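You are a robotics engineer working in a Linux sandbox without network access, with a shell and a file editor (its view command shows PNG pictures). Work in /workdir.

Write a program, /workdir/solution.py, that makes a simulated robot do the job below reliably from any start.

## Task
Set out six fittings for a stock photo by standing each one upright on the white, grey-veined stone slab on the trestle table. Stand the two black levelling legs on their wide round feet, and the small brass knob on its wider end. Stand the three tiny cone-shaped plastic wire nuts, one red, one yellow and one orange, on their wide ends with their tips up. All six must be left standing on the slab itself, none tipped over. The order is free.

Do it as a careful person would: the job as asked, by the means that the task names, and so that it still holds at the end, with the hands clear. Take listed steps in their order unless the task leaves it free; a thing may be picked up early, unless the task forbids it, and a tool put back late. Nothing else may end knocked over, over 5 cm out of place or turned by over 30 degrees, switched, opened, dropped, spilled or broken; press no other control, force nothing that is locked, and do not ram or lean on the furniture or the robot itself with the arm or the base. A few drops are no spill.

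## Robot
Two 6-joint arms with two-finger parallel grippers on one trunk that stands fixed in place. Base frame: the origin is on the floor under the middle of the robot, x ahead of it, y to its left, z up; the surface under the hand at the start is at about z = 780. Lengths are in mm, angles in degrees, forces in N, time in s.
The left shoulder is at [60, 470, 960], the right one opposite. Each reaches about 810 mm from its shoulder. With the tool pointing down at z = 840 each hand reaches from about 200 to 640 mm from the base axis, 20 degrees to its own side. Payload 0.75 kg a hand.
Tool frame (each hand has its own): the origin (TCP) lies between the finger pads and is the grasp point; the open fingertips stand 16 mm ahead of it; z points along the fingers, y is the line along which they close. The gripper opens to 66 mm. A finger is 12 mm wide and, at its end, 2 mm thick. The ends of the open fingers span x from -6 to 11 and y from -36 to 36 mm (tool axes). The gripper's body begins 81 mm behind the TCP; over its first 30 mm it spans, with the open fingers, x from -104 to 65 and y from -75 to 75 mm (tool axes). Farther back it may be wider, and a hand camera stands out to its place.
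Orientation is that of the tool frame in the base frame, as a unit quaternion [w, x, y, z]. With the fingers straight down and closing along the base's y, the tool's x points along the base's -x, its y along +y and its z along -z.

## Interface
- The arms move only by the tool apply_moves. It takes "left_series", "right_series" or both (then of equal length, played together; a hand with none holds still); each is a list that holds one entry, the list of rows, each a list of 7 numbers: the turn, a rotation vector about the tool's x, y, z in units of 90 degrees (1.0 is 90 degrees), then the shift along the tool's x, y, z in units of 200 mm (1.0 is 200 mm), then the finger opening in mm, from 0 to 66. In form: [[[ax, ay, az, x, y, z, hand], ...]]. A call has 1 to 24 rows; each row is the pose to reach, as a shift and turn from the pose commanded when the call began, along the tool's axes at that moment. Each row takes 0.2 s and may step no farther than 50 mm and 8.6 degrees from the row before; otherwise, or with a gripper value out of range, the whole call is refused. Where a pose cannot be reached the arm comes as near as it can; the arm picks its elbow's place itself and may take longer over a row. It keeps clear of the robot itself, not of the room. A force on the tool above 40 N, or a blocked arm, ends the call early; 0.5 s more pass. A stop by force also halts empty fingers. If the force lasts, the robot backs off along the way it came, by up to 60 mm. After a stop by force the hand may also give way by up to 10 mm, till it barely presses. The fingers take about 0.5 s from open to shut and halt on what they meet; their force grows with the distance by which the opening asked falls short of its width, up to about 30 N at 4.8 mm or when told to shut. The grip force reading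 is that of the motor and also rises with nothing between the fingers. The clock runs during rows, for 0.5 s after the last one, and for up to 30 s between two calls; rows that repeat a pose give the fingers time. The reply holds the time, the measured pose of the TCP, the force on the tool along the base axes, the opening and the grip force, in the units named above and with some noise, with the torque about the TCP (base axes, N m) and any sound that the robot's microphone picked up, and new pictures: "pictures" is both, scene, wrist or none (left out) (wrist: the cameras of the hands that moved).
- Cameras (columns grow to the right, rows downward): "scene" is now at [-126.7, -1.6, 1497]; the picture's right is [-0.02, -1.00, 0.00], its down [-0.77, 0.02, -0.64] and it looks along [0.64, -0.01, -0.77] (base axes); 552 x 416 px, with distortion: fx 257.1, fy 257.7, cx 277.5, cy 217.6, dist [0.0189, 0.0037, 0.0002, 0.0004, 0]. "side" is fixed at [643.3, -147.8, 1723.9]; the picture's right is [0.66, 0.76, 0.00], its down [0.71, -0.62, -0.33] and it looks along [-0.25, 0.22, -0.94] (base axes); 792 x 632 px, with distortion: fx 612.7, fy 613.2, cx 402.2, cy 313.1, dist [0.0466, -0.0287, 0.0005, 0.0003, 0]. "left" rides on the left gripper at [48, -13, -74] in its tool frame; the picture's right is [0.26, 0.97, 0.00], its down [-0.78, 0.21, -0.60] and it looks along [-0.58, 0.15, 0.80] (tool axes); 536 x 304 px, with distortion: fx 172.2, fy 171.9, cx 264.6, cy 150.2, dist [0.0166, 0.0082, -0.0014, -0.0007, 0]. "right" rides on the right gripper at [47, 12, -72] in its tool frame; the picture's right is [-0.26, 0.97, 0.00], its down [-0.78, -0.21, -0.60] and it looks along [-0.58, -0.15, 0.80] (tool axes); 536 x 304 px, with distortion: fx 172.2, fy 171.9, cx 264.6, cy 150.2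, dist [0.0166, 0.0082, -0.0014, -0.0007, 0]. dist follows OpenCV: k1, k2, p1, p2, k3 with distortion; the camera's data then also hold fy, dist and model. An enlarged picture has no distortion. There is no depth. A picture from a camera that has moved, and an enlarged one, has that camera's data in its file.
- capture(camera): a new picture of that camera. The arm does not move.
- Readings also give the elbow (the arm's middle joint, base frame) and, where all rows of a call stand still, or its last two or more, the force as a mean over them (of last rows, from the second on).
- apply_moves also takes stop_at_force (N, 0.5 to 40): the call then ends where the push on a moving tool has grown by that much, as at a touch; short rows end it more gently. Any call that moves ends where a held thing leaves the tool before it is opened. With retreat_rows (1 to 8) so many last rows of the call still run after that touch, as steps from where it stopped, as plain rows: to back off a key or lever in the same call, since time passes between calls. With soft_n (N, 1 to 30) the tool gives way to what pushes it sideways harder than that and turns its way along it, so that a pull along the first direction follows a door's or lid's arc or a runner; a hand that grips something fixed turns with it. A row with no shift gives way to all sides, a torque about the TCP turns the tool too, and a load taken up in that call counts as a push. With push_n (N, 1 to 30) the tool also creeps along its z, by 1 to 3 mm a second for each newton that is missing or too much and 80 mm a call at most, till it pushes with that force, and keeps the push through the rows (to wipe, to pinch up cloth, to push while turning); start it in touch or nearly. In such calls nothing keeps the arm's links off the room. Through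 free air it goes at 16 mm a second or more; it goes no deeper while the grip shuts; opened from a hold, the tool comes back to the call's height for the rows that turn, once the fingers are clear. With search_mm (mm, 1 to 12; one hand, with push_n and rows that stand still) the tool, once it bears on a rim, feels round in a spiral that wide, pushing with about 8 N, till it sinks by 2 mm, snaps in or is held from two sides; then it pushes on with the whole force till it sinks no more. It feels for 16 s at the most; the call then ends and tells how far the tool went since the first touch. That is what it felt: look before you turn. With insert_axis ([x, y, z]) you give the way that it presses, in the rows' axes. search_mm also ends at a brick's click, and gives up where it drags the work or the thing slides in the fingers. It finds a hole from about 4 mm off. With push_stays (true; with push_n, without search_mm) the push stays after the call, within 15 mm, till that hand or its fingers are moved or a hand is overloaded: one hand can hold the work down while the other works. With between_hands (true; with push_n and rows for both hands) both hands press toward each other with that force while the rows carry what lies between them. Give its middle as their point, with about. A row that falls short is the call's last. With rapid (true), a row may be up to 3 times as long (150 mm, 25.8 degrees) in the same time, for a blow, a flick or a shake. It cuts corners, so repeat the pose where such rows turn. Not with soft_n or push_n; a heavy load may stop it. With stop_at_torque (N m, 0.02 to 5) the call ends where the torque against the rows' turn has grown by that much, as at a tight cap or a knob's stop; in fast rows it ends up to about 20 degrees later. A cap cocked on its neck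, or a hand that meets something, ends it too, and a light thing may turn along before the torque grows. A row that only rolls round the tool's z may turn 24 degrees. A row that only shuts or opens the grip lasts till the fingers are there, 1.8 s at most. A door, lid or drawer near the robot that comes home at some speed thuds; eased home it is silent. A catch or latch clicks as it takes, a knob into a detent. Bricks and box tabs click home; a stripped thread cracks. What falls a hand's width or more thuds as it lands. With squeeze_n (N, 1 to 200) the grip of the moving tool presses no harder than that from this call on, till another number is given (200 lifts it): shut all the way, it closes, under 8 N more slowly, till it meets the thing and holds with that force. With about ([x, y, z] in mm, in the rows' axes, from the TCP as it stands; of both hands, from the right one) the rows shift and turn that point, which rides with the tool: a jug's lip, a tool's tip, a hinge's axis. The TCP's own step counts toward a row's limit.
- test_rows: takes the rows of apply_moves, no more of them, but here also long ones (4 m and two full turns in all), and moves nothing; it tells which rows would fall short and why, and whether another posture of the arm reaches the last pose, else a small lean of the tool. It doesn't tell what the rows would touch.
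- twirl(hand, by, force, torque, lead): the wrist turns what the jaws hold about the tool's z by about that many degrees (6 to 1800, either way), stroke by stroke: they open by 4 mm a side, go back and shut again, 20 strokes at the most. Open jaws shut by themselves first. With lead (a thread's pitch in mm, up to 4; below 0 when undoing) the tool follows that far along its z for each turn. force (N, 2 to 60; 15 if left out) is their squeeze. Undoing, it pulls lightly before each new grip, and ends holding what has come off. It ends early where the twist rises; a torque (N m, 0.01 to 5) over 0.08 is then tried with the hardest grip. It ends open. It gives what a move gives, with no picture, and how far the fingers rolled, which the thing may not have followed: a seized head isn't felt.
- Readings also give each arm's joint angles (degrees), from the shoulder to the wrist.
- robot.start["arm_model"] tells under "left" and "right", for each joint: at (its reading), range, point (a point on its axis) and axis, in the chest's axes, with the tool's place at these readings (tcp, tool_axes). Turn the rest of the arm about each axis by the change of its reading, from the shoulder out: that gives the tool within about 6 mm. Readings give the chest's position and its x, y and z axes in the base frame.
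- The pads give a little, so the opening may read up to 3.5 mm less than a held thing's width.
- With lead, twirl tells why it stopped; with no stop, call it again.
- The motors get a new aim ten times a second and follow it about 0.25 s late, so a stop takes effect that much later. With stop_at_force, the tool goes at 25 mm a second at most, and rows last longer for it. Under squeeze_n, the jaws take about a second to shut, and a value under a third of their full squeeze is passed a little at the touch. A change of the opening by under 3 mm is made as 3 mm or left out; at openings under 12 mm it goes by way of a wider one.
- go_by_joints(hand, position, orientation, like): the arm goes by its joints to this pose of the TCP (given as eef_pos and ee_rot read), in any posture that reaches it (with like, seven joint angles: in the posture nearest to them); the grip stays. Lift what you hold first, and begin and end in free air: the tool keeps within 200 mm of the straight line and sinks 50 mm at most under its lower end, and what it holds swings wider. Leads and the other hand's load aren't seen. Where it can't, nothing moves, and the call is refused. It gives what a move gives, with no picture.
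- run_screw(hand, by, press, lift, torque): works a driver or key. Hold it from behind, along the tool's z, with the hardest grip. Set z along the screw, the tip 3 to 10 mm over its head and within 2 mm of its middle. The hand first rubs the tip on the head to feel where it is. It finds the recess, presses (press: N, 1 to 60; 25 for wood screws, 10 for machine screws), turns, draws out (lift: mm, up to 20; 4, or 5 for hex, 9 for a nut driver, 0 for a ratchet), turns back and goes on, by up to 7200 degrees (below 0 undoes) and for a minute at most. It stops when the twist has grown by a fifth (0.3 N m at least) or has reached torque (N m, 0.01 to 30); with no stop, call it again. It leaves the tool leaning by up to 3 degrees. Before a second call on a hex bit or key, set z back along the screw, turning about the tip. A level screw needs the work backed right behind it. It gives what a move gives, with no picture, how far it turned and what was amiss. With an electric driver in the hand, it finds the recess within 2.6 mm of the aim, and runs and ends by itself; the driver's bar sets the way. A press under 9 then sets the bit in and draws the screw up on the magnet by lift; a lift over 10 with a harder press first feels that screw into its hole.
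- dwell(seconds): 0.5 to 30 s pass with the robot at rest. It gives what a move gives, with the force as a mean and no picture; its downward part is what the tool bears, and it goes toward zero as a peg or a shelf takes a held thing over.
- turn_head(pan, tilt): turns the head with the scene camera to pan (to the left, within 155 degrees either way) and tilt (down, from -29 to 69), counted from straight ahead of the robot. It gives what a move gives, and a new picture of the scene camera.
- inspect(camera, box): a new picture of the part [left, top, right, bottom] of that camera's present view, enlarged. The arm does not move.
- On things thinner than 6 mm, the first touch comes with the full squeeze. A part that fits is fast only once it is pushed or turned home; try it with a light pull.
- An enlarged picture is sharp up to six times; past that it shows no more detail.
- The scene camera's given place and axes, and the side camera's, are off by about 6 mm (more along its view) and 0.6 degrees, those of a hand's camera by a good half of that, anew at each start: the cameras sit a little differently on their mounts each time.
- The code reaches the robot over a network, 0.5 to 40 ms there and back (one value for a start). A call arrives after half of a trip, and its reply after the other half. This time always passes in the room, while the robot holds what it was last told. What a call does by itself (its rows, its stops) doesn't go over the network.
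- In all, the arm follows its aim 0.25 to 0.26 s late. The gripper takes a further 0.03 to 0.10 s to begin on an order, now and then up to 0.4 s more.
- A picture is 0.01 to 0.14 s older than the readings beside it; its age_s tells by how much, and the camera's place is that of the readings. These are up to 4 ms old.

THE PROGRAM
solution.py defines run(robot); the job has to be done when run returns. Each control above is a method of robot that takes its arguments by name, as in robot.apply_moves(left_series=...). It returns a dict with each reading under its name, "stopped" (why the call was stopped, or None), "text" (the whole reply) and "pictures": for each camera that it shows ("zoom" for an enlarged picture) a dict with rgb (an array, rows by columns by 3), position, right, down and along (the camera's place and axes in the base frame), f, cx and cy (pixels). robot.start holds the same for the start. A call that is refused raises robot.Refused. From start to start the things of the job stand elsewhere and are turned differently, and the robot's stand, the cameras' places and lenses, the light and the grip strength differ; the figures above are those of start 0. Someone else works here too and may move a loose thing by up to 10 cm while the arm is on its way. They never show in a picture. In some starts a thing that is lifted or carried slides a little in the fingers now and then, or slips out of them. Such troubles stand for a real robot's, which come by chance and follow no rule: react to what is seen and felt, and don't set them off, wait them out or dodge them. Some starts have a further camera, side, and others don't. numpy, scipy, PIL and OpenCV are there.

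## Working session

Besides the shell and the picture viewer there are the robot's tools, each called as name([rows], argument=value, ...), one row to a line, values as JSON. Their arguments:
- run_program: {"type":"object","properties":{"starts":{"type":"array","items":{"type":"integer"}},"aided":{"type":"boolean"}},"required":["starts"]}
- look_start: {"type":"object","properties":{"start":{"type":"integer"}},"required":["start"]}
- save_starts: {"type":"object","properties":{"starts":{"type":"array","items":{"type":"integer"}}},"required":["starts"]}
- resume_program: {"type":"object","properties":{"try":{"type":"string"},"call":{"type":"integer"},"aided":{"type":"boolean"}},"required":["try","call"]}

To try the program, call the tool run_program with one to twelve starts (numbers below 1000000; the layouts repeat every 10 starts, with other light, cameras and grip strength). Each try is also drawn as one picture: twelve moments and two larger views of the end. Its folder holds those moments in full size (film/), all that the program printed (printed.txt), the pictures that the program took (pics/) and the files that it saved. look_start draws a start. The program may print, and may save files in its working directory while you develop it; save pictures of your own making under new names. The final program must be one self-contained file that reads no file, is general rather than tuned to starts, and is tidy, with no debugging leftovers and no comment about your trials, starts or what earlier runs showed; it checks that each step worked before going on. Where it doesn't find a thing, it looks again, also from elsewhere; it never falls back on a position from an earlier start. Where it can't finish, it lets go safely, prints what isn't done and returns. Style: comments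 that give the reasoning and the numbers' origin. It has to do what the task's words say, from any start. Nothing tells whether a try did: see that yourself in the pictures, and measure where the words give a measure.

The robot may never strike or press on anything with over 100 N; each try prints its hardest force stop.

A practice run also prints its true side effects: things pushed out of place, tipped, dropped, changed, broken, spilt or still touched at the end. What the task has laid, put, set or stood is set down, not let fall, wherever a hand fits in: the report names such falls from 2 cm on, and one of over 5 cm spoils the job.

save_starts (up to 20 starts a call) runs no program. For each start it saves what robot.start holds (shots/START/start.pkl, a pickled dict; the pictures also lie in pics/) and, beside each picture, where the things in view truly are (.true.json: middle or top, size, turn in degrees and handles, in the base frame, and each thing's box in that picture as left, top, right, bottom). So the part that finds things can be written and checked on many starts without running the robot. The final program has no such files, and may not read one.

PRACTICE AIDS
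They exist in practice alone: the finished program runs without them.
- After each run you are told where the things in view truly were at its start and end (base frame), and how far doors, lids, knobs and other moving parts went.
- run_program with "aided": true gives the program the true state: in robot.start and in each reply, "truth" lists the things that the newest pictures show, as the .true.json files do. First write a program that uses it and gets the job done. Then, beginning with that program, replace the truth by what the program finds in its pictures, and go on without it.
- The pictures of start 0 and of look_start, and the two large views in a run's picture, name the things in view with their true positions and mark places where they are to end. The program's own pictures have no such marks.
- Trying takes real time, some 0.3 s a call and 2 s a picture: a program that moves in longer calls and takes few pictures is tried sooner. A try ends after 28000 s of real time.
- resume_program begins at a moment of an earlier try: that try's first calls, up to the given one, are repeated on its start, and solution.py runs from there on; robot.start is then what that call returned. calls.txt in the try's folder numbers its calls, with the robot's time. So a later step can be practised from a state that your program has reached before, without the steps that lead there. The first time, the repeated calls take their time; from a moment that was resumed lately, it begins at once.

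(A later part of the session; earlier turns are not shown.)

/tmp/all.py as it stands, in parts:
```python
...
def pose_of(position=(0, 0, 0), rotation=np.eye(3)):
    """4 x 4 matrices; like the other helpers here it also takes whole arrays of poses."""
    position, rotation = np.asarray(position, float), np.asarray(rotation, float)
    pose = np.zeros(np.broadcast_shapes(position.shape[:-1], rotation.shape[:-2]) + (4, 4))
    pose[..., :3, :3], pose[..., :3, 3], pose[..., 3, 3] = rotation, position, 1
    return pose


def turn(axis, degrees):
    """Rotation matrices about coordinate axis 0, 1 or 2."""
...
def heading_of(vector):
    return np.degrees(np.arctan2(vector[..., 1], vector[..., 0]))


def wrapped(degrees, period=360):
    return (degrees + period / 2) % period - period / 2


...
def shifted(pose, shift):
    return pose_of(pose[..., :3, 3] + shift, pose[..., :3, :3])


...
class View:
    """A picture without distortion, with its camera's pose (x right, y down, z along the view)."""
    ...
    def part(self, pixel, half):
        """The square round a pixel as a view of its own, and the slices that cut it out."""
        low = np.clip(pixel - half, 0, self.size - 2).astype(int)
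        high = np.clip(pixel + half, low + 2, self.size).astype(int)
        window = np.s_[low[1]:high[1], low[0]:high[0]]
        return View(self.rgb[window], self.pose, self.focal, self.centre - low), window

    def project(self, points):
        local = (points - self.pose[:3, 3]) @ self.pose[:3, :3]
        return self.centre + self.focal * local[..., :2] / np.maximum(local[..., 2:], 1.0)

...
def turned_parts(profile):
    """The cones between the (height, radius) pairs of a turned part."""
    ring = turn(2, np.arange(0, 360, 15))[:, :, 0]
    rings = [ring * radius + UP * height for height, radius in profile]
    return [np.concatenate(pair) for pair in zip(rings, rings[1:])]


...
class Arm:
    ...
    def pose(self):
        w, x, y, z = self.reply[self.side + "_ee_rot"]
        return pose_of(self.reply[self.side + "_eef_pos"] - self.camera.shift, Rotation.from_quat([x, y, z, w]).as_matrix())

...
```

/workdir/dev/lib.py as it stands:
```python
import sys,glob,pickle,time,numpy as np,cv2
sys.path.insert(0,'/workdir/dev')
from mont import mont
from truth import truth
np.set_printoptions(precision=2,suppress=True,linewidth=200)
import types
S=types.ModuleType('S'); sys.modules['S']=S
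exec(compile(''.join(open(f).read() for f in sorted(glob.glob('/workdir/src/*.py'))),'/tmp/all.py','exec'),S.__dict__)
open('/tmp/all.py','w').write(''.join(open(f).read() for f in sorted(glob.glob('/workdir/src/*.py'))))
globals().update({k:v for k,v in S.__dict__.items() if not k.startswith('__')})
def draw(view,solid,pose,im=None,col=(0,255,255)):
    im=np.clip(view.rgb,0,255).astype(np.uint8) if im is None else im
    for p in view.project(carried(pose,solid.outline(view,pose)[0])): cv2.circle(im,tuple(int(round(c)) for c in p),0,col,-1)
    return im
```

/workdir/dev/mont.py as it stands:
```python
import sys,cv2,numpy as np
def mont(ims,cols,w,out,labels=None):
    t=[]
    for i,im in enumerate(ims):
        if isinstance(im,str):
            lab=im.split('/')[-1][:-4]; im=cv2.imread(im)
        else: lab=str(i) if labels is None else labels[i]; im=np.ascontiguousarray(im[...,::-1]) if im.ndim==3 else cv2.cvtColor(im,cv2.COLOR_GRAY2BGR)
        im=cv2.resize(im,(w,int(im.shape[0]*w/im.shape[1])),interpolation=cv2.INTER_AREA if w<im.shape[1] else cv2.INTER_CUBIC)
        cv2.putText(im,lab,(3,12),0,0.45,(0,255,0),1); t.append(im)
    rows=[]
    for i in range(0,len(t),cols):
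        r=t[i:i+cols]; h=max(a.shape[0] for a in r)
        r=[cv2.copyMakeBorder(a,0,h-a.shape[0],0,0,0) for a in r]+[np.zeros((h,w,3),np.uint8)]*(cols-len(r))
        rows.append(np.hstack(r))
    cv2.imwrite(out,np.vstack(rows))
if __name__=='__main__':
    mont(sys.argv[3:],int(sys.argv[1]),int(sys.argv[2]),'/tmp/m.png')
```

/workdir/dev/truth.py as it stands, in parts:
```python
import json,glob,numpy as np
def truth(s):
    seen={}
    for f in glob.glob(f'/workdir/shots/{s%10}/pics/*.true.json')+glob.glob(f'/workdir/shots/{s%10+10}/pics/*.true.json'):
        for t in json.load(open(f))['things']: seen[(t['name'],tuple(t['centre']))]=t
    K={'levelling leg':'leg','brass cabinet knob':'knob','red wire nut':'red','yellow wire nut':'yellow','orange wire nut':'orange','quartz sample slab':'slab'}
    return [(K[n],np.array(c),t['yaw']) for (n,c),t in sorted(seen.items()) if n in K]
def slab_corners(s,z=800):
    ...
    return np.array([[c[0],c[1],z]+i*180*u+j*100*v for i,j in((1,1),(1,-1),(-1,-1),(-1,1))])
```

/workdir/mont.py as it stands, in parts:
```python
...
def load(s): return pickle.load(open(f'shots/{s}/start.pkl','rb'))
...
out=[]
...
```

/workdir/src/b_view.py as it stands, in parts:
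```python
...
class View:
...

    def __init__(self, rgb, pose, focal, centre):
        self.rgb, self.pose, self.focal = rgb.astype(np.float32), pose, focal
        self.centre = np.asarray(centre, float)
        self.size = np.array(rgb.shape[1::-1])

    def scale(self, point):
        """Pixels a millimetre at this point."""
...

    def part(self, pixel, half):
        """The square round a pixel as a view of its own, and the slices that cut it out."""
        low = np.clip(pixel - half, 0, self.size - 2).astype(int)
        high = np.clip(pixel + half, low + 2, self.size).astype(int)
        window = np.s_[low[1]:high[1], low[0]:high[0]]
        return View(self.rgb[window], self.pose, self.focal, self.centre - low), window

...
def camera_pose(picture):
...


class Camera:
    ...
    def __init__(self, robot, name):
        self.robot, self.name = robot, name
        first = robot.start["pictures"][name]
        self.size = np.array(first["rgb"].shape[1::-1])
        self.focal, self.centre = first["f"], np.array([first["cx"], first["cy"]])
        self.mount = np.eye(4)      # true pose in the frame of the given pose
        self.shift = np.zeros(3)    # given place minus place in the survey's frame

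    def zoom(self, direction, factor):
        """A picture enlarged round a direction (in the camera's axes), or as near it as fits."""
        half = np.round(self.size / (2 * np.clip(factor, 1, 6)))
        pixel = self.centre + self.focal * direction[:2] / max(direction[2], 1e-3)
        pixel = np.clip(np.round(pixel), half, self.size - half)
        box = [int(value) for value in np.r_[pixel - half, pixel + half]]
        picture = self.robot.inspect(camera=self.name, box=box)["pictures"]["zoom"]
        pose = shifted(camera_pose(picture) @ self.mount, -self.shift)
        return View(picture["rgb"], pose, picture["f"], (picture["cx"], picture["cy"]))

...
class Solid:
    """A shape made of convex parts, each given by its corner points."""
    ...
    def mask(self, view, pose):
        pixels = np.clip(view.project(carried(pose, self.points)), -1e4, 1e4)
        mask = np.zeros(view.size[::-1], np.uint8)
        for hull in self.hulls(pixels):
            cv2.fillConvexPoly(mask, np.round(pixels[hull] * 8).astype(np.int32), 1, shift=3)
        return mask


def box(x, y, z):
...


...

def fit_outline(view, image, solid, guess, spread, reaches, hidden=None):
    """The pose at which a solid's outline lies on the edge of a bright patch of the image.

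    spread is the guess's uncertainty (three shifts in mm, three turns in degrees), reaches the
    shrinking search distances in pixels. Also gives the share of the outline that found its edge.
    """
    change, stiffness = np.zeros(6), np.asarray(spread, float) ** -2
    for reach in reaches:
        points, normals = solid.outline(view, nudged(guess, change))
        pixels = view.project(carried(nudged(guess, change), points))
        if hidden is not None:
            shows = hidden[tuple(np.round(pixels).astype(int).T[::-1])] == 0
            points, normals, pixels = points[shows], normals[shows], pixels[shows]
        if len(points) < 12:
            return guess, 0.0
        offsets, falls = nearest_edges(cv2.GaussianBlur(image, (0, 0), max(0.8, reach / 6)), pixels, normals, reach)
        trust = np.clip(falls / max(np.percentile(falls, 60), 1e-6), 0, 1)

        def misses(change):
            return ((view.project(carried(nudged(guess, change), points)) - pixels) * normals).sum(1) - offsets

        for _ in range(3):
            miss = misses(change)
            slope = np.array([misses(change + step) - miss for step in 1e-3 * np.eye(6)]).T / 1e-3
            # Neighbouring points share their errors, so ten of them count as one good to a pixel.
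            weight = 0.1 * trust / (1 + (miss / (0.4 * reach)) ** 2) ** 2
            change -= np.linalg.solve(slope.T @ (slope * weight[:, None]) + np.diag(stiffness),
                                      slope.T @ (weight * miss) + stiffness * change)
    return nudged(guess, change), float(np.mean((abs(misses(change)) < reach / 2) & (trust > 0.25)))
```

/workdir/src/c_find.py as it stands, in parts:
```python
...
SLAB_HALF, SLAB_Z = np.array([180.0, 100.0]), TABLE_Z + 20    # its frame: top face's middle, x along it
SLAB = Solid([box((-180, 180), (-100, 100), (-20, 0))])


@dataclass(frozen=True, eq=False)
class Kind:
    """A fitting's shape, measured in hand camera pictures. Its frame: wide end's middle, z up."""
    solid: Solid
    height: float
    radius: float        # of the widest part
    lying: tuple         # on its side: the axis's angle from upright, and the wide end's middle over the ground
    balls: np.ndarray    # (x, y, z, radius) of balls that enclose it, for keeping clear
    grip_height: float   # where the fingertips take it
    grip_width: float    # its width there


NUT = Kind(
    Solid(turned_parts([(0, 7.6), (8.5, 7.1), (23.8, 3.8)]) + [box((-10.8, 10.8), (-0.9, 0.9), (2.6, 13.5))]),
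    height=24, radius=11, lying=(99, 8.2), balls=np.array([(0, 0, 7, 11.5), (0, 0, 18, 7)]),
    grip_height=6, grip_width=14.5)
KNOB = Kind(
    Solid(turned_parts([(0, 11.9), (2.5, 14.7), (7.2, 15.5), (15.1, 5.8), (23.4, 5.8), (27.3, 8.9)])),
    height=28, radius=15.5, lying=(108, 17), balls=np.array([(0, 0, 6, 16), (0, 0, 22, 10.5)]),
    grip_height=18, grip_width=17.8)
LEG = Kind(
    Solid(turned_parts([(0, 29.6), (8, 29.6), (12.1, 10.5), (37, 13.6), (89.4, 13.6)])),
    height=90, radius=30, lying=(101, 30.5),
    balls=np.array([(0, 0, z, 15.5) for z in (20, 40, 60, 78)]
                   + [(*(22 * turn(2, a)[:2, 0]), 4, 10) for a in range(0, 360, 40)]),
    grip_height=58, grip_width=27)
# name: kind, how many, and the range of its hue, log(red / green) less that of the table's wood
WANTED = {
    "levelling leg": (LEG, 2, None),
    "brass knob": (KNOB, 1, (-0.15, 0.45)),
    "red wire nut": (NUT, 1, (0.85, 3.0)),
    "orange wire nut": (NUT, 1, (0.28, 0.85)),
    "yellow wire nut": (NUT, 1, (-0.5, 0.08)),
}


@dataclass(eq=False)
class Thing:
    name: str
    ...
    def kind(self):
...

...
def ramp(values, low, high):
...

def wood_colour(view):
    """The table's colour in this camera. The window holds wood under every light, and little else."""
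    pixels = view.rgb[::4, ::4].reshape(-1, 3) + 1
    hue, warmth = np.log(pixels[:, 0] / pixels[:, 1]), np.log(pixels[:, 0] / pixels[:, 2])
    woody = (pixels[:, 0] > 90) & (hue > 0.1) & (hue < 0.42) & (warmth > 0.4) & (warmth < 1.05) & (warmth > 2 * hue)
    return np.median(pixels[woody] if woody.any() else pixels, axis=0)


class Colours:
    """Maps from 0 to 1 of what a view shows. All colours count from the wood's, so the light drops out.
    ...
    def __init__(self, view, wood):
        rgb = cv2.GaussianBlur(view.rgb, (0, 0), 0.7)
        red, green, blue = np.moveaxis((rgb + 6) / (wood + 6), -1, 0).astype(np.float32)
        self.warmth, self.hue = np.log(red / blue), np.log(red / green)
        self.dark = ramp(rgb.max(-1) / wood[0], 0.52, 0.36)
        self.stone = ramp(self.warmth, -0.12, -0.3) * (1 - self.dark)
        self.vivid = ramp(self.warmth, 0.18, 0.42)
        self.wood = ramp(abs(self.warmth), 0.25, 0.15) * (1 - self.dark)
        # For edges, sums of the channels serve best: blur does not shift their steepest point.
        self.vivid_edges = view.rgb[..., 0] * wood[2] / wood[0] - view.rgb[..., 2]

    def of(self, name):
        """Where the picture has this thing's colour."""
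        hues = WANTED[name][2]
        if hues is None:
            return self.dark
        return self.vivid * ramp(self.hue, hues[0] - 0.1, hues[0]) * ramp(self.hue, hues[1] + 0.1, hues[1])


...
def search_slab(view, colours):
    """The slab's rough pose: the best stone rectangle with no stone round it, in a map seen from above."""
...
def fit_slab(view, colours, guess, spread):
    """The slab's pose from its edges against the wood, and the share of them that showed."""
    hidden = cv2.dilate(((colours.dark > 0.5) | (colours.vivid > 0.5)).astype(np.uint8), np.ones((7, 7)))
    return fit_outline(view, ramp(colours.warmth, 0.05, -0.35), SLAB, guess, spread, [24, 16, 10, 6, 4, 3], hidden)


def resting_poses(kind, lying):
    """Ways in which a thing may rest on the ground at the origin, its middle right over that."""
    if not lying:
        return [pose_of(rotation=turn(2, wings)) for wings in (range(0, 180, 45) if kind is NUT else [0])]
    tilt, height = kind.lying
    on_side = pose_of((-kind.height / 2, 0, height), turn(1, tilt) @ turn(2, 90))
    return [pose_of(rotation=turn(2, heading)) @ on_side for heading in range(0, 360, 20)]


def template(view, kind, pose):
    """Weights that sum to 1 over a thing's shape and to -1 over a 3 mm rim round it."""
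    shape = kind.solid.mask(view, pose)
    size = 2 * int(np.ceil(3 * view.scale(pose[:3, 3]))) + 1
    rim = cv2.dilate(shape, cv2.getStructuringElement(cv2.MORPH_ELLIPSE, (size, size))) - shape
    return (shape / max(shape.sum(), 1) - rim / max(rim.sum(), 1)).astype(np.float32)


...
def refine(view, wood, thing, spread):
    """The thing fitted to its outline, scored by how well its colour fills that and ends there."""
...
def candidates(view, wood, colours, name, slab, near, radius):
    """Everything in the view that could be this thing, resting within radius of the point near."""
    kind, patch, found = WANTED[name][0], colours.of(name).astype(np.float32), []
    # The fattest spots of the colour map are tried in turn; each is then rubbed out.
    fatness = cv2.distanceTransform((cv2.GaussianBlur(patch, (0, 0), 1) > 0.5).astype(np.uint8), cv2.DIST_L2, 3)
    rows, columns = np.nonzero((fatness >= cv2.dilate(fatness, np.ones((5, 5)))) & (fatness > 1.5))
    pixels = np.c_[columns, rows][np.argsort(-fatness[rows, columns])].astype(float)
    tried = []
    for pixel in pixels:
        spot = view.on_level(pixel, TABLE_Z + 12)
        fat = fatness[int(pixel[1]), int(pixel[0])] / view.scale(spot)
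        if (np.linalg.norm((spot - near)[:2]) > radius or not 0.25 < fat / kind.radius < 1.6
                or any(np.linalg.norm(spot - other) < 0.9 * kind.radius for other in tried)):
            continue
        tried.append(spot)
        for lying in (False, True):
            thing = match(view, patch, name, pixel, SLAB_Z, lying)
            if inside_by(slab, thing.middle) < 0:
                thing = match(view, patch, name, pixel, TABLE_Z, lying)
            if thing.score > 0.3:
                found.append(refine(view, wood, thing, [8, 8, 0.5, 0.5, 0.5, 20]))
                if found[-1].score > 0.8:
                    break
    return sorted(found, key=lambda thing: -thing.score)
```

```bash
cd /workdir; tail -5 runs/007_start4/calls.txt; ls runs/007_start4/film; python3 dev/mont.py 2 640 $(ls runs/007_start4/film/* | tail -4); cat > dev/t_tilt.py <<'EOF'
from lib import *
def rv(R): return np.degrees(Rotation.from_matrix(R).as_rotvec())
for s in (9,6):
    _,c,yaw=[t for t in truth(s) if t[0]=='slab'][0]; T=pose_of(np.r_[c[:2],800],turn(2,yaw%180))
    for D in pickle.load(open(f'runs/007_start{s}/data.pkl','rb')):
        w=View(*D['view']); C=Colours(w,wood_colour(w)); q,sh=fit_slab(w,C,T,[20,20,20,3,3,3]); q,sh=fit_slab(w,C,q,[20,20,20,3,3,3])
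        true=T@np.linalg.inv(q)@D['pose']; E=np.linalg.inv(D['pose'])@true
        print(s,D['h'][0],D['q'].round().astype(int),'base',(true-D['pose'])[:3,3].round(1),rv(true[:3,:3]@D['pose'][:3,:3].T).round(1),'tool',E[:3,3].round(1),rv(E[:3,:3]).round(1),'%.2f'%sh)
EOF
python3 dev/t_tilt.py
```

```text
28 29.1 s go_by_joints
29 29.1 s inspect
30 30.8 s go_by_joints
31 30.8 s inspect
32 32.0 s go_by_joints
00_0s.png
01_5s.png
02_5s.png
03_11s.png
04_11s.png
05_17s.png
06_17s.png
07_23s.png
08_23s.png
09_29s.png
10_29s.png
11_32s.png
9 l [ 32 -17 125   0  38   0] base [1.  1.3 2.6] [-6.1  1.9  4.9] tool [-1.6  1.6 -2. ] [ 2.3 -1.6 -7.5] 0.97
9 l [32 15 80  0 71  0] base [-0.5 -2.   3.9] [-5.1  1.7  4.6] tool [-1.6 -1.9 -3.6] [ 3.9 -1.3 -5.8] 1.00
9 l [ 32  -2 104   0  53   0] base [-0.1 -0.5  3.7] [-5.7  1.8  4.9] tool [-1.7 -0.4 -3.3] [ 3.2 -1.5 -6.8] 0.99
9 l [ 32 -30 152   2  14  -2] base [-3.4 -8.5 13.1] [-4.8  2.5  6.9] tool [-10.3  -9.1  -8.2] [-1.  -0.5 -8.7] 1.00
9 l [ 32  -1 120   1  25   0] base [2.3 5.3 3.1] [-6.   1.8  5.5] tool [-1.1  5.7 -3.1] [ 1.8 -1.7 -8. ] 0.96
9 l [ 58   9  95 -29  63  71] base [-5.  -0.9 -1.6] [-5.5  3.3  4.2] tool [ 5.1 -0.6 -1.2] [ 2.5  3.6 -6.3] 0.88
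9 l [  6   9  95  29  63 -71] base [-4.1  2.  -0.1] [-3.8 -1.7  5.8] tool [ 3.1 -3.  -1.6] [-3.  -4.1 -5. ] 0.83
9 l [ 58  46  33 -26 102  91] base [-5.   1.2 -3.2] [-5.4  1.9  3. ] tool [4.3 4.1 1.6] [ 1.5  4.8 -4. ] 0.94
9 l [  6  46  33  25 102 -90] base [-1.3 -6.5  7. ] [-2.7  0.   4.3] tool [-8.9  0.1 -3.5] [-2.3 -2.7 -3.7] 1.00
9 l [ 32 -55 153   0  37   0] base [-0.9 -9.8 12.9] [-5.6  3.3  4.8] tool [-12.2  -8.8  -6.2] [ 1.3 -0.2 -8. ] 0.94
9 l [ 32 -24 138   0  46  -1] base [ 0.4 -5.2  9.2] [-4.5  2.3  5.6] tool [-6.1 -4.2 -7.5] [ 2.8 -0.5 -7. ] 0.99
9 l [ 32 -15 128   0  62   0] base [ -0.4 -10.1   8. ] [-3.7  2.   6.2] tool [-5.7 -8.8 -7.6] [ 3.7 -0.3 -6.6] 0.90
9 r [50 19 81  0 45  0] base [-5.5  6.8  8.2] [ 4.1 -1.5 -1. ] tool [-6.1  8.6 -5.7] [-0.6 -4.1  1.7] 1.00
9 r [50 45 28  0 91  0] base [-5.8 10.2  7.2] [ 4.8 -2.7 -0.8] tool [-6.  11.  -5.8] [-0.7 -5.4  1. ] 1.00
9 r [50 43 36  0 77  0] base [-6.   8.4  5.9] [ 3.9 -1.6 -0.8] tool [-4.8 10.  -4.3] [-0.8 -4.   1.3] 1.00
9 r [ 50  16 102  -1  17   1] base [-5.9  5.   9.5] [ 4.3 -1.5 -1. ] tool [-6.8  7.7 -6.7] [-0.4 -4.2  1.8] 1.00
9 r [51 36 65  0 44  0] base [-5.5  6.6  7.8] [ 4.2 -1.6 -0.9] tool [-5.7  8.4 -5.5] [-0.6 -4.3  1.6] 1.00
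9 r [ 32  47  32  23  81 -53] base [ 5.4  4.7 12.9] [ 3.8 -2.  -2.4] tool [-10.9  -5.2  -8.5] [ 2.7 -3.9  1.2] 1.00
9 r [ 68  46  34 -24  81  53] base [-9.6  9.6  3.7] [ 4.2 -0.7  0.7] tool [ 4.  11.9 -6.5] [-3.7 -1.8  1.3] 0.97
9 r [ 50  -9 124   1  20   0] base [-6.8  5.8 10.5] [ 4.2 -1.4 -1.1] tool [-7.5  9.  -7.4] [-0.4 -4.1  1.9] 1.00
9 r [51 13 97  0 50  0] base [-4.9  9.5  3.4] [ 4.2 -1.9 -1.3] tool [-5.2  9.8 -1.8] [-0.7 -4.4  1.7] 1.00
9 r [51 21 82  0 72  0] base [-4.9 11.   1.4] [ 4.  -2.  -1.4] tool [-5.5 10.8 -1. ] [-0.9 -4.4  1.5] 1.00
6 l [ 35   1 105   0  38   0] base [-2.9 -7.   6.6] [ 1.6 -4.6 -2.6] tool [-5.2 -7.4 -4.5] [-1.7 -2.8  4.4] 1.00
6 l [35 42 35  0 88  0] base [-1.5 -6.9  2.9] [ 1.4 -4.3 -1.9] tool [-3.4 -6.5 -2.1] [-3.  -2.8  2.8] 1.00
6 l [35 17 78  0 60  0] base [-0.9 -9.8  5.6] [ 1.8 -4.5 -2.5] tool [-6.8 -8.6 -3. ] [-2.6 -2.7  4. ] 1.00
6 l [35 17 95 -1 33  1] base [ -5.7 -11.7   7.5] [ 1.6 -4.4 -3.3] tool [ -6.  -12.8  -5. ] [-1.2 -2.7  4.9] 1.00
6 l [ 55  28  66 -26  70  61] base [ -5.4 -13.4   7. ] [ 0.7 -3.8 -3.6] tool [  1.3 -13.4  -8.8] [ 1.2 -3.8  3.4] 1.00
6 l [ 15  29  66  26  69 -61] base [ 2.   3.  -1.3] [ 2.4 -3.4 -1.8] tool [2.5 3.  0. ] [-2.7  1.1  3.5] 0.97
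6 l [ 61  48  30 -26 104  90] base [-5.3 -9.6  5.7] [ 0.1 -3.3 -3. ] tool [ 6.5 -4.8 -9.4] [ 2.9 -2.7  1.9] 1.00
6 l [  9  49  30  26 103 -90] base [-3.   7.3 -8.2] [ 1.4 -3.9 -0.7] tool [ 9.3 -4.7  4.8] [-2.8  2.4  2.1] 0.97
6 l [ 35 -28 141   0  23   0] base [-4.3 -3.8 14.3] [ 1.6 -3.8 -3.2] tool [ -9.1  -5.5 -11.2] [-0.3 -2.2  4.7] 1.00
6 l [ 35  -4 119   0  46   0] base [-7.9 -9.1 20.3] [ 1.7 -3.1 -2.8] tool [ -5.7 -12.  -19.6] [-2.  -1.6  3.7] 1.00
6 l [ 35   4 107   0  64   0] base [ 0.3 -4.8  4.8] [ 0.8 -4.  -3.6] tool [-3.4 -3.7 -4.5] [-2.6 -2.8  3.9] 1.00
6 r [43 16 85  0 44  0] base [ 5.  -8.6  1.4] [ 3.9  3.8 -1.7] tool [ 0.9 -9.7 -2.4] [-3.4  0.2  4.5] 1.00
6 r [43 42 35  0 88  0] base [-2.3 -3.5 -1.8] [4.4 3.4 1.2] tool [ 4.3 -1.   0.7] [-5.6 -0.5  0.2] 1.00
6 r [43 36 47  0 72  0] base [-0.2 -4.   2.2] [3.9 4.  0.4] tool [ 1.7 -2.9 -3.2] [-5.2  0.3  2. ] 1.00
6 r [ 43  13 107   0  15   0] base [  9.7 -11.5  -0.1] [ 3.4  3.2 -3.3] tool [  0.6 -15.   -0.5] [-1.   0.1  5.6] 1.00
6 r [43 32 71  0 42  0] base [ 3.7 -8.5  1.4] [ 3.9  3.5 -1.6] tool [ 1.7 -8.8 -2.9] [-3.4 -0.   4.3] 1.00
6 r [ 25  49  30  24  83 -52] base [ 4.2 -5.1  8.8] [5.2 2.7 0.8] tool [-0.9 -5.2 -9.7] [-3.7 -4.5  1.2] 1.00
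6 r [ 61  51  28 -24  84  52] base [  0.9 -10.5  -3.8] [2.4 5.9 0.6] tool [  2.4 -10.5   3.2] [-3.1  5.5  0.9] 0.96
6 r [ 43 -12 127  -1  20   1] base [ 9.3 -5.9 -0. ] [ 3.6  3.5 -2.8] tool [ -2.  -10.6   2. ] [-1.7  0.2  5.5] 1.00
6 r [ 42  10 101   0  49   0] base [ 5.  -2.1 -2.6] [ 4.5  3.3 -2. ] tool [-1.2 -4.9  3.2] [-4.5 -0.6  3.8] 0.97
6 r [43 18 86  0 70  0] base [0.  1.7 1.4] [ 4.5  4.  -1.6] tool [-1.3  1.2 -1.3] [-5.9 -0.2  2.1] 0.98
```

View /tmp/m.png

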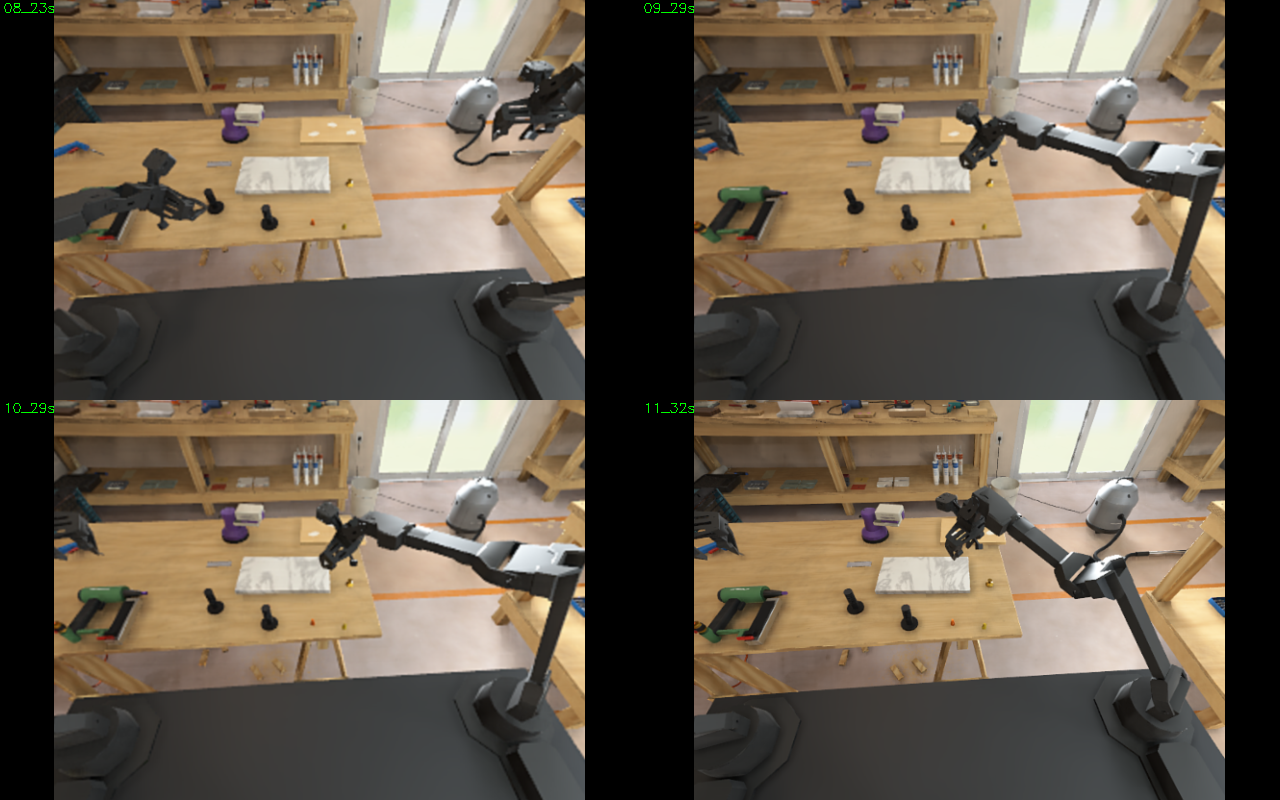

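```bash
cd /workdir; python3 - <<'EOF'
s=open('src/b_view.py').read()
s=s.replace('''    def __init__(self, rgb, pose, focal, centre):
        self.rgb, self.pose, self.focal = rgb.astype(np.float32), pose, focal
        self.centre = np.asarray(centre, float)
        self.size = np.array(rgb.shape[1::-1])
''','''    def __init__(self, rgb, pose, focal, centre, hidden=None):
        self.rgb, self.pose, self.focal = rgb.astype(np.float32), pose, focal
        self.centre = np.asarray(centre, float)
        self.size = np.array(rgb.shape[1::-1])
        self.hidden = np.zeros(rgb.shape[:2], bool) if hidden is None else hidden    # behind the fingers
''')
s=s.replace("return View(self.rgb[window], self.pose, self.focal, self.centre - low), window","return View(self.rgb[window], self.pose, self.focal, self.centre - low, self.hidden[window]), window")
s=s.replace('''        self.shift = np.zeros(3)    # given place minus place in the survey's frame
''','')
s=s.replace('''        pose = shifted(camera_pose(picture) @ self.mount, -self.shift)
        return View(picture["rgb"], pose, picture["f"]''','''        return View(picture["rgb"], camera_pose(picture) @ self.mount, picture["f"]''')
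s=s.replace("def fit_outline(view, image, solid, guess, spread, reaches, hidden=None):","def fit_outline(view, image, solid, guess, spread, reaches):")
s=s.replace('''        if hidden is not None:
            shows = hidden[tuple(np.round(pixels).astype(int).T[::-1])] == 0
            points, normals, pixels = points[shows], normals[shows], pixels[shows]
''','''        shows = ~view.hidden[tuple(np.round(pixels).astype(int).T[::-1])]
        points, normals, pixels = points[shows], normals[shows], pixels[shows]
''')
open('src/b_view.py','w').write(s)
s=open('src/c_find.py').read()
s=s.replace("SLAB = Solid([box((-180, 180), (-100, 100), (-20, 0))])","SLAB = Solid([np.r_[box((-180, 180), (-100, 100), (-20, -2)), box((-178, 178), (-98, 98), (0,))]])")
s=s.replace('''    hidden = cv2.dilate(((colours.dark > 0.5) | (colours.vivid > 0.5)).astype(np.uint8), np.ones((7, 7)))
    return fit_outline(view, ramp(colours.warmth, 0.05, -0.35), SLAB, guess, spread, [24, 16, 10, 6, 4, 3], hidden)''','''    covered = grown(np.maximum(colours.dark, colours.vivid) > 0.5, 3)
    view = View(view.rgb, view.pose, view.focal, view.centre, view.hidden | covered)
    return fit_outline(view, ramp(colours.warmth, 0.05, -0.35), SLAB, guess, spread, [24, 24, 16, 10, 6, 4, 3])''')
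s=s.replace('''def wood_colour(view):''','''def grown(mask, pixels):
    size = 2 * int(np.ceil(pixels)) + 1
    return cv2.dilate(mask.astype(np.uint8), cv2.getStructuringElement(cv2.MORPH_ELLIPSE, (size, size))) > 0


def wood_colour(view):''')
s=s.replace('''    size = 2 * int(np.ceil(3 * view.scale(pose[:3, 3]))) + 1
    rim = cv2.dilate(shape, cv2.getStructuringElement(cv2.MORPH_ELLIPSE, (size, size))) - shape
    return (shape / max(shape.sum(), 1) - rim / max(rim.sum(), 1)).astype(np.float32)''','''    rim = grown(shape, 3 * view.scale(pose[:3, 3])) & ~shape & ~view.hidden
    inside = shape & ~view.hidden
    return (inside / max(inside.sum(), 0.4 * shape.sum(), 1) - rim / max(rim.sum(), 1)).astype(np.float32)''')
open('src/c_find.py','w').write(s)
s=open('src/b_view.py').read()
s=s.replace("shift=3)\n        return mask","shift=3)\n        return mask > 0")
open('src/b_view.py','w').write(s)
EOF
cat > dev/t_find.py <<'EOF'
from lib import *
N={'levelling leg':'leg','brass knob':'knob','red wire nut':'red','orange wire nut':'orange','yellow wire nut':'yellow'}
ims=[]
for s in range(10):
    D=pickle.load(open(f'runs/006_start{s}/data.pkl','rb')); v=View(*D['head']); t0=time.time(); wood=wood_colour(v); C=Colours(v,wood)
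    g=search_slab(v,C); p,sh=fit_slab(v,C,g,[15,15,15,.7,.7,3])
    slab=pose_of(np.r_[p[:2,3],800],turn(2,heading_of(p[:3,0]))); v.pose=slab@np.linalg.inv(p)@v.pose
    _,c,yaw=[t for t in truth(s) if t[0]=='slab'][0]; T=pose_of(np.r_[c[:2],800],turn(2,yaw%180)); M=T@np.linalg.inv(slab)
    print(s,'tilt',np.degrees(Rotation.from_matrix(p[:3,:3]@T[:3,:3].T).as_rotvec()).round(1),end=' ')
    for name in WANTED:
        F=candidates(v,wood,C,name,slab,np.array([500,0,780]),800); n=WANTED[name][1]; out=[]
        for t in F:
            P=M@t.pose; tr=min([x for x in truth(s) if x[0]==N[name]],key=lambda x:np.linalg.norm(x[1][:2]-P[:2,3])); e=P[:2,3]-tr[1][:2]
            out.append('%s%.2f'%('' if t.upright else 'L',t.score)+('(%d,%d'%tuple(e.round())+('|%d'%wrapped(heading_of(P[:3,0])-tr[2],180) if t.kind is NUT else '')+')' if np.linalg.norm(e)<15 else 'x'))
        print(N[name],' '.join(out[:n+2]),end='; ')
    print('%.1fs'%(time.time()-t0))
EOF
python3 dev/t_find.py
```

```text
0 tilt [-0.2  0.1 -0.3] leg 0.95(-1,-1) 0.95(-1,-1) 0.95(-1,-1) 0.93(-2,0); knob 0.83(1,0) 0.83(1,0) L0.46x; red 0.54(-1,0|30) L0.50x L0.50x; orange 0.87(0,0|-22); yellow 0.90(-1,0|-18) L0.53x L0.53x; 3.6s
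1 tilt [-0.3 -0.1  0.5] leg 0.94(0,-1) 0.94(0,-1) 0.94(0,-1) 0.94(0,1); knob 0.89(0,1) 0.89(0,1) L0.49x; red L0.59x L0.59x L0.59x; orange 0.91(0,1|2) 0.55x L0.43x; yellow 0.86(0,1|-3) L0.46x L0.44x; 5.9s
2 tilt [0.4 0.4 0.4] leg 0.95(-1,0) 0.95(-1,0) 0.94(-1,0) 0.94(-1,0); knob 0.82(0,1) 0.82(0,1) L0.49x; red 0.55(-1,0|-50) L0.54x L0.54x; orange 0.86(-1,1|1) 0.48x L0.35x; yellow 0.89(-1,2|45) L0.47x L0.47x; 3.8s
3 tilt [-0.1  0.4  0.2] leg 0.95(1,2) 0.95(1,2) 0.95(1,2) 0.95(-1,2); knob 0.78(-3,2) 0.78(-3,2) L0.74x; red L0.54x L0.54x L0.54x; orange 0.88(-3,4|-2) 0.54x 0.54x; yellow 0.89(-3,3|-4) 0.88(-3,3|-3) L0.51x; 3.5s
4 tilt [ 0.2  0.3 -0.5] leg 0.94(0,0) 0.94(0,0) 0.94(0,0) 0.94(-1,-1); knob 0.76(0,1) 0.76(0,1) L0.70(-12,5); red L0.57x L0.57x L0.57x; orange 0.89(0,0|-5); yellow 0.89(0,1|1) L0.50x L0.49x; 2.6s
5 tilt [-0.4  0.8  0.4] leg 0.94(0,0) 0.94(0,0) 0.91(0,0) 0.91(0,0); knob 0.82(-1,2) 0.82(-1,2) 0.47x; red L0.55x L0.53x 0.52(0,1|-28); orange 0.87(0,2|2) 0.55x 0.55x; yellow 0.87(-1,2|-4) L0.59x L0.54x; 3.3s
6 tilt [-0.3  0.3  0.3] leg 0.95(0,0) 0.95(0,0) 0.95(0,0) 0.94(0,1); knob 0.79(0,1) 0.79(0,1) L0.65(-13,5); red L0.57x L0.57x L0.57x; orange 0.89(0,1|-10) 0.30x 0.30x; yellow 0.90(0,2|3) 0.90(0,2|3) L0.48x; 3.9s
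7 tilt [ 0.2 -0.3  0.7] leg 0.95(1,0) 0.95(1,0) 0.95(1,0) 0.94(0,1); knob 0.81(-1,2) 0.81(-1,2) L0.49x; red L0.52x L0.52x 0.47(-1,1|-16); orange 0.86(-1,2|-4) 0.58x L0.46x; yellow 0.85(-2,3|-29) L0.52x L0.47x; 3.0s
8 tilt [ 0.1 -0.1 -0.1] leg 0.96(0,0) 0.96(0,0) 0.94(-1,-1) 0.94(-1,-1); knob 0.81(0,1) 0.81(0,1) 0.53x; red 0.56(0,1|42) L0.55x L0.55x; orange 0.89(0,0|16) L0.60x L0.60x; yellow 0.85(0,1|-17) 0.66(3,0|-13) L0.43x; 3.9s
9 tilt [-0.1  0.2 -0.5] leg 0.93(0,0) 0.93(0,0) 0.92(0,0) 0.92(0,0); knob 0.86(0,2) L0.49x L0.44x; red L0.53x L0.53x 0.52(0,1|-72); orange 0.91(-1,2|0) 0.52x L0.38x; yellow 0.84(-1,2|10) 0.47x L0.45x; 3.5s
```

```bash
cd /workdir; cat > /tmp/t.py <<'EOF'
import sys; sys.path.insert(0,'dev')
from lib import *
N={'brass knob':'knob','red wire nut':'red','orange wire nut':'orange','yellow wire nut':'yellow'}
ims={n:[] for n in N}; st={n:[] for n in N}
for s in range(10):
    D=pickle.load(open(f'runs/006_start{s}/data.pkl','rb')); v=View(*D['head']); wood=wood_colour(v); C=Colours(v,wood)
    g=search_slab(v,C); p,sh=fit_slab(v,C,g,[15,15,15,.7,.7,3])
    _,c,yaw=[t for t in truth(s) if t[0]=='slab'][0]; T=pose_of(np.r_[c[:2],800],turn(2,yaw%180)); v.pose=T@np.linalg.inv(p)@v.pose
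    for name in N:
        tr=[x for x in truth(s) if x[0]==N[name]][0]; t=Thing(name,pose_of(np.r_[tr[1][:2],780],turn(2,tr[2]))); t=refine(v,wood,t,[8,8,.5,.5,.5,1])
        m=~grown(~t.kind.solid.mask(v,t.pose),2); ims[name].append(v.part(v.project(t.middle),26)[0].rgb.astype(np.uint8))
        st[name].append(np.r_[np.percentile(C.warmth[m],[10,50,90]),np.percentile(C.hue[m],[10,50,90]),np.percentile(v.rgb[...,0][m]/wood[0],[10,90])])
for n in N:
    A=np.array(st[n]); A=np.delete(A,4,0) if 'red' in n else A; print(n,'\n',A.min(0),'\n',A.max(0))
mont(sum(ims.values(),[]),10,128,'/tmp/m.png')
EOF
python3 /tmp/t.py
```

```text
brass knob 
 [ 0.33  0.55  0.97 -0.08  0.03  0.17  0.47  0.91] 
 [ 0.49  0.75  1.33 -0.    0.09  0.22  0.69  1.22]
red wire nut 
 [0.36 0.81 0.9  0.56 0.87 0.96 0.51 0.78] 
 [0.63 0.91 1.07 0.8  0.95 1.01 0.63 1.05]
orange wire nut 
 [0.57 1.1  1.26 0.34 0.47 0.54 0.57 0.93] 
 [0.9  1.26 1.52 0.45 0.54 0.61 0.71 1.18]
yellow wire nut 
 [ 0.59  1.01  1.14 -0.07 -0.02  0.04  0.57  0.84] 
 [ 0.78  1.13  1.32 -0.03  0.04  0.1   0.75  1.24]
```

View /tmp/m.png

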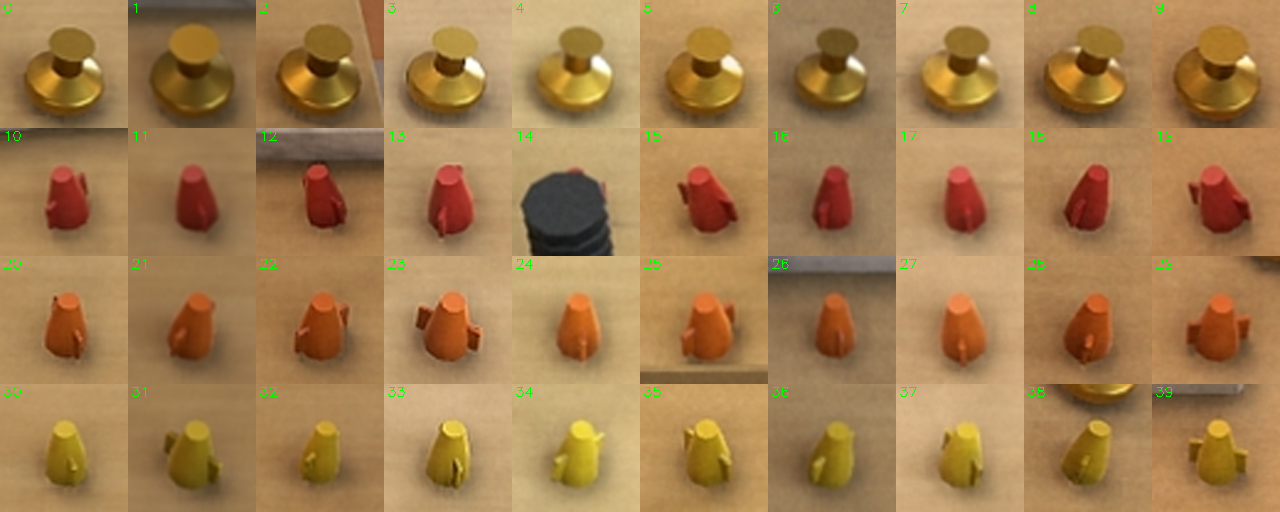

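```bash
cd /workdir; python3 - <<'EOF'
s=open('src/c_find.py').read()
a=s.index('@dataclass(frozen=True, eq=False)\nclass Kind'); b=s.index('@dataclass(eq=False)\nclass Thing')
s=s[:a]+'''@dataclass(frozen=True, eq=False)
class Kind:
    """A fitting's shape, measured in hand camera pictures. Its frame: wide end's middle, z up."""
    solid: Solid
    height: float
    radius: float        # of the widest part
    lying: tuple         # on its side: the axis's angle from upright, and the wide end's middle over the ground
    balls: np.ndarray    # (x, y, z, radius) of balls that enclose it, for keeping clear
    grip_height: float   # the point on its axis that goes between the fingertips
    grip_width: float    # its width there


NUT = Kind(
    Solid(turned_parts([(0, 7.6), (8.5, 7.1), (23.8, 3.8)]) + [box((-10.8, 10.8), (-0.9, 0.9), (2.6, 13.5))]),
    height=24, radius=11, lying=(99, 8.2), balls=np.array([(0, 0, 7, 11.5), (0, 0, 18, 7)]),
    grip_height=9.5, grip_width=14.5)
KNOB = Kind(
    Solid(turned_parts([(0, 11.9), (2.5, 14.7), (7.2, 15.5), (15.1, 5.8), (23.4, 5.8), (27.3, 8.9)])),
    height=28, radius=15.5, lying=(108, 17), balls=np.array([(0, 0, 6, 16), (0, 0, 22, 10.5)]),
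    grip_height=22, grip_width=17.8)
LEG = Kind(
    Solid(turned_parts([(0, 29.6), (8, 29.6), (12.1, 10.5), (37, 13.6), (89.4, 13.6)])),
    height=90, radius=30, lying=(101, 30.5),
    balls=np.array([(0, 0, z, 15.5) for z in (20, 40, 60, 78)]
                   + [(*(22 * turn(2, a)[:2, 0]), 4, 10) for a in range(0, 360, 40)]),
    grip_height=60, grip_width=27)
# name: kind, how many, and the range of its tint (see Colours: red has 1.05, orange 0.43, brass 0.1, yellow 0)
WANTED = {
    "levelling leg": (LEG, 2, None),
    "brass knob": (KNOB, 1, (-0.4, 0.3)),
    "red wire nut": (NUT, 1, (0.75, 9.0)),
    "orange wire nut": (NUT, 1, (0.28, 0.62)),
    "yellow wire nut": (NUT, 1, (-0.4, 0.15)),
}


'''+s[b:]
s=s.replace('''        self.warmth, self.hue = np.log(red / blue), np.log(red / green)
''','''        self.warmth = np.log(red / blue)
        self.tint = np.log(red / green) / np.maximum(self.warmth, 0.2)
''')
s=s.replace('''        hues = WANTED[name][2]
        if hues is None:
            return self.dark
        return self.vivid * ramp(self.hue, hues[0] - 0.1, hues[0]) * ramp(self.hue, hues[1] + 0.1, hues[1])
''','''        if WANTED[name][0] is LEG:
            return self.dark
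        low, high = WANTED[name][2]
        return self.vivid * ramp(self.tint, low - 0.1, low) * ramp(self.tint, high + 0.1, high)
''')
s=s.replace("self.vivid = ramp(self.warmth, 0.18, 0.42)","self.vivid = ramp(self.warmth, 0.2, 0.4)")
s=s.replace("- rim / max(rim.sum(), 1))","- 2 * rim / max(rim.sum(), 1))").replace("and to -1 over a 3 mm rim round it","and to -2 over a rim from 1 to 4 mm round it")
s=s.replace("rim = grown(shape, 3 * view.scale(pose[:3, 3])) & ~shape & ~view.hidden","scale = view.scale(pose[:3, 3])\n    rim = grown(shape, 4 * scale) & ~grown(shape, 0.7 * scale) & ~view.hidden")
s=s.replace("range(0, 180, 45)","range(0, 180, 20)")
s+='''

def sight(view, wood, colours, names, slab, near, radius):
    """The things of these names that a view shows. Where two would take the same place, the better fit counts."""
    # Seen from above at a slant, a thing lying with its top pointing away has nearly the outline of
    # an upright one; so a lying pose has to fit clearly better.
    found = [thing for name in names for thing in candidates(view, wood, colours, name, slab, near, radius)]
    things = []
    for thing in sorted(found, key=lambda thing: -thing.score - 0.06 * thing.upright):
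        if (thing.score > 0.55 and sum(other.name == thing.name for other in things) < WANTED[thing.name][1]
                and all(np.linalg.norm(view.project(other.middle) - view.project(thing.middle))
                        > view.scale(thing.middle) * min(other.kind.radius, thing.kind.radius) for other in things)):
            things.append(thing)
    return things
'''
s=s.replace("    return sorted(found, key=lambda thing: -thing.score)\n","    return found\n")
open('src/c_find.py','w').write(s)
s=open('dev/t_find.py').read()
s=s.replace("F=candidates(v,wood,C,name,slab,np.array([500,0,780]),800);","F=sorted(candidates(v,wood,C,name,slab,np.array([500,0,780]),800),key=lambda t:-t.score); F=[t for i,t in enumerate(F) if not any(np.linalg.norm(t.middle-o.middle)<8 and o.upright==t.upright for o in F[:i])];").replace("n+2","n+1")
open('dev/t_find.py','w').write(s)
EOF
python3 dev/t_find.py
```

```text
0 tilt [-0.2  0.1 -0.3] leg 0.96(-1,-1) 0.94(-2,0) L0.47x; knob 0.85(1,0) L0.46x; red 0.83(-1,0|3) L0.45x; orange 0.88(0,0|-1); yellow 0.91(-1,0|-18) L0.56x; 3.2s
1 tilt [-0.3 -0.1  0.5] leg 0.95(0,1) 0.95(0,-1) L0.63x; knob 0.90(0,1) L0.50x; red 0.82(0,1|1) L0.44x; orange 0.93(0,1|2) 0.32x; yellow 0.90(0,1|-4) L0.27x; 4.3s
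2 tilt [0.4 0.4 0.4] leg 0.96(-1,0) 0.95(-1,0) L0.64x; knob 0.83(0,1) L0.49x; red 0.90(-1,0|-26) L0.50x; orange 0.88(-1,1|0) L0.34x; yellow 0.91(-1,2|19) L0.36x; 3.8s
3 tilt [-0.1  0.4  0.2] leg 0.96(1,2) 0.95(-1,2) L0.49x; knob 0.80(-3,2) L0.77x; red 0.88(-2,3|36) L0.46x; orange 0.91(-3,4|0) L0.32x; yellow 0.91(-3,3|-32) L0.52x; 3.2s
4 tilt [ 0.2  0.3 -0.5] leg 0.94(0,0) 0.94(-1,-1) L0.31x; knob 0.78(0,1) L0.74(-12,5); red L0.51x L0.47x; orange 0.94(0,0|-5); yellow 0.90(0,1|34) L0.72x; 2.5s
5 tilt [-0.4  0.8  0.4] leg 0.95(0,0) 0.91(0,0) L0.33x; knob 0.84(-1,2) L0.47x; red 0.87(0,1|-29) L0.50x; orange 0.91(0,2|2); yellow 0.88(-1,2|-4) L0.48x; 3.2s
6 tilt [-0.3  0.3  0.3] leg 0.95(0,0) 0.94(0,1) L0.49x; knob 0.80(0,1) L0.68(-13,5); red 0.86(0,1|28) L0.48x; orange 0.92(0,1|-10) 0.36x; yellow 0.92(0,2|3) L0.38x; 3.2s
7 tilt [ 0.2 -0.3  0.7] leg 0.95(1,0) 0.95(0,1) L0.55x; knob 0.83(-1,2) L0.49x; red 0.85(-1,1|2) L0.50x; orange 0.91(-1,2|-4) L0.32x; yellow 0.88(-2,3|-3) L0.38x; 2.9s
8 tilt [ 0.1 -0.1 -0.1] leg 0.96(0,0) 0.95(-1,-1) L0.65x; knob 0.83(0,1) 0.52x; red 0.86(0,1|1) L0.51x; orange 0.94(0,0|-1) L0.38x; yellow 0.89(0,1|-4) L0.49x; 3.9s
9 tilt [-0.1  0.2 -0.5] leg 0.94(0,0) 0.93(0,-1) L0.56x; knob 0.88(0,2) L0.49x; red 0.81(0,1|-3) L0.46x; orange 0.92(-1,2|1); yellow 0.88(-1,2|-7) L0.28x; 3.3s
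```

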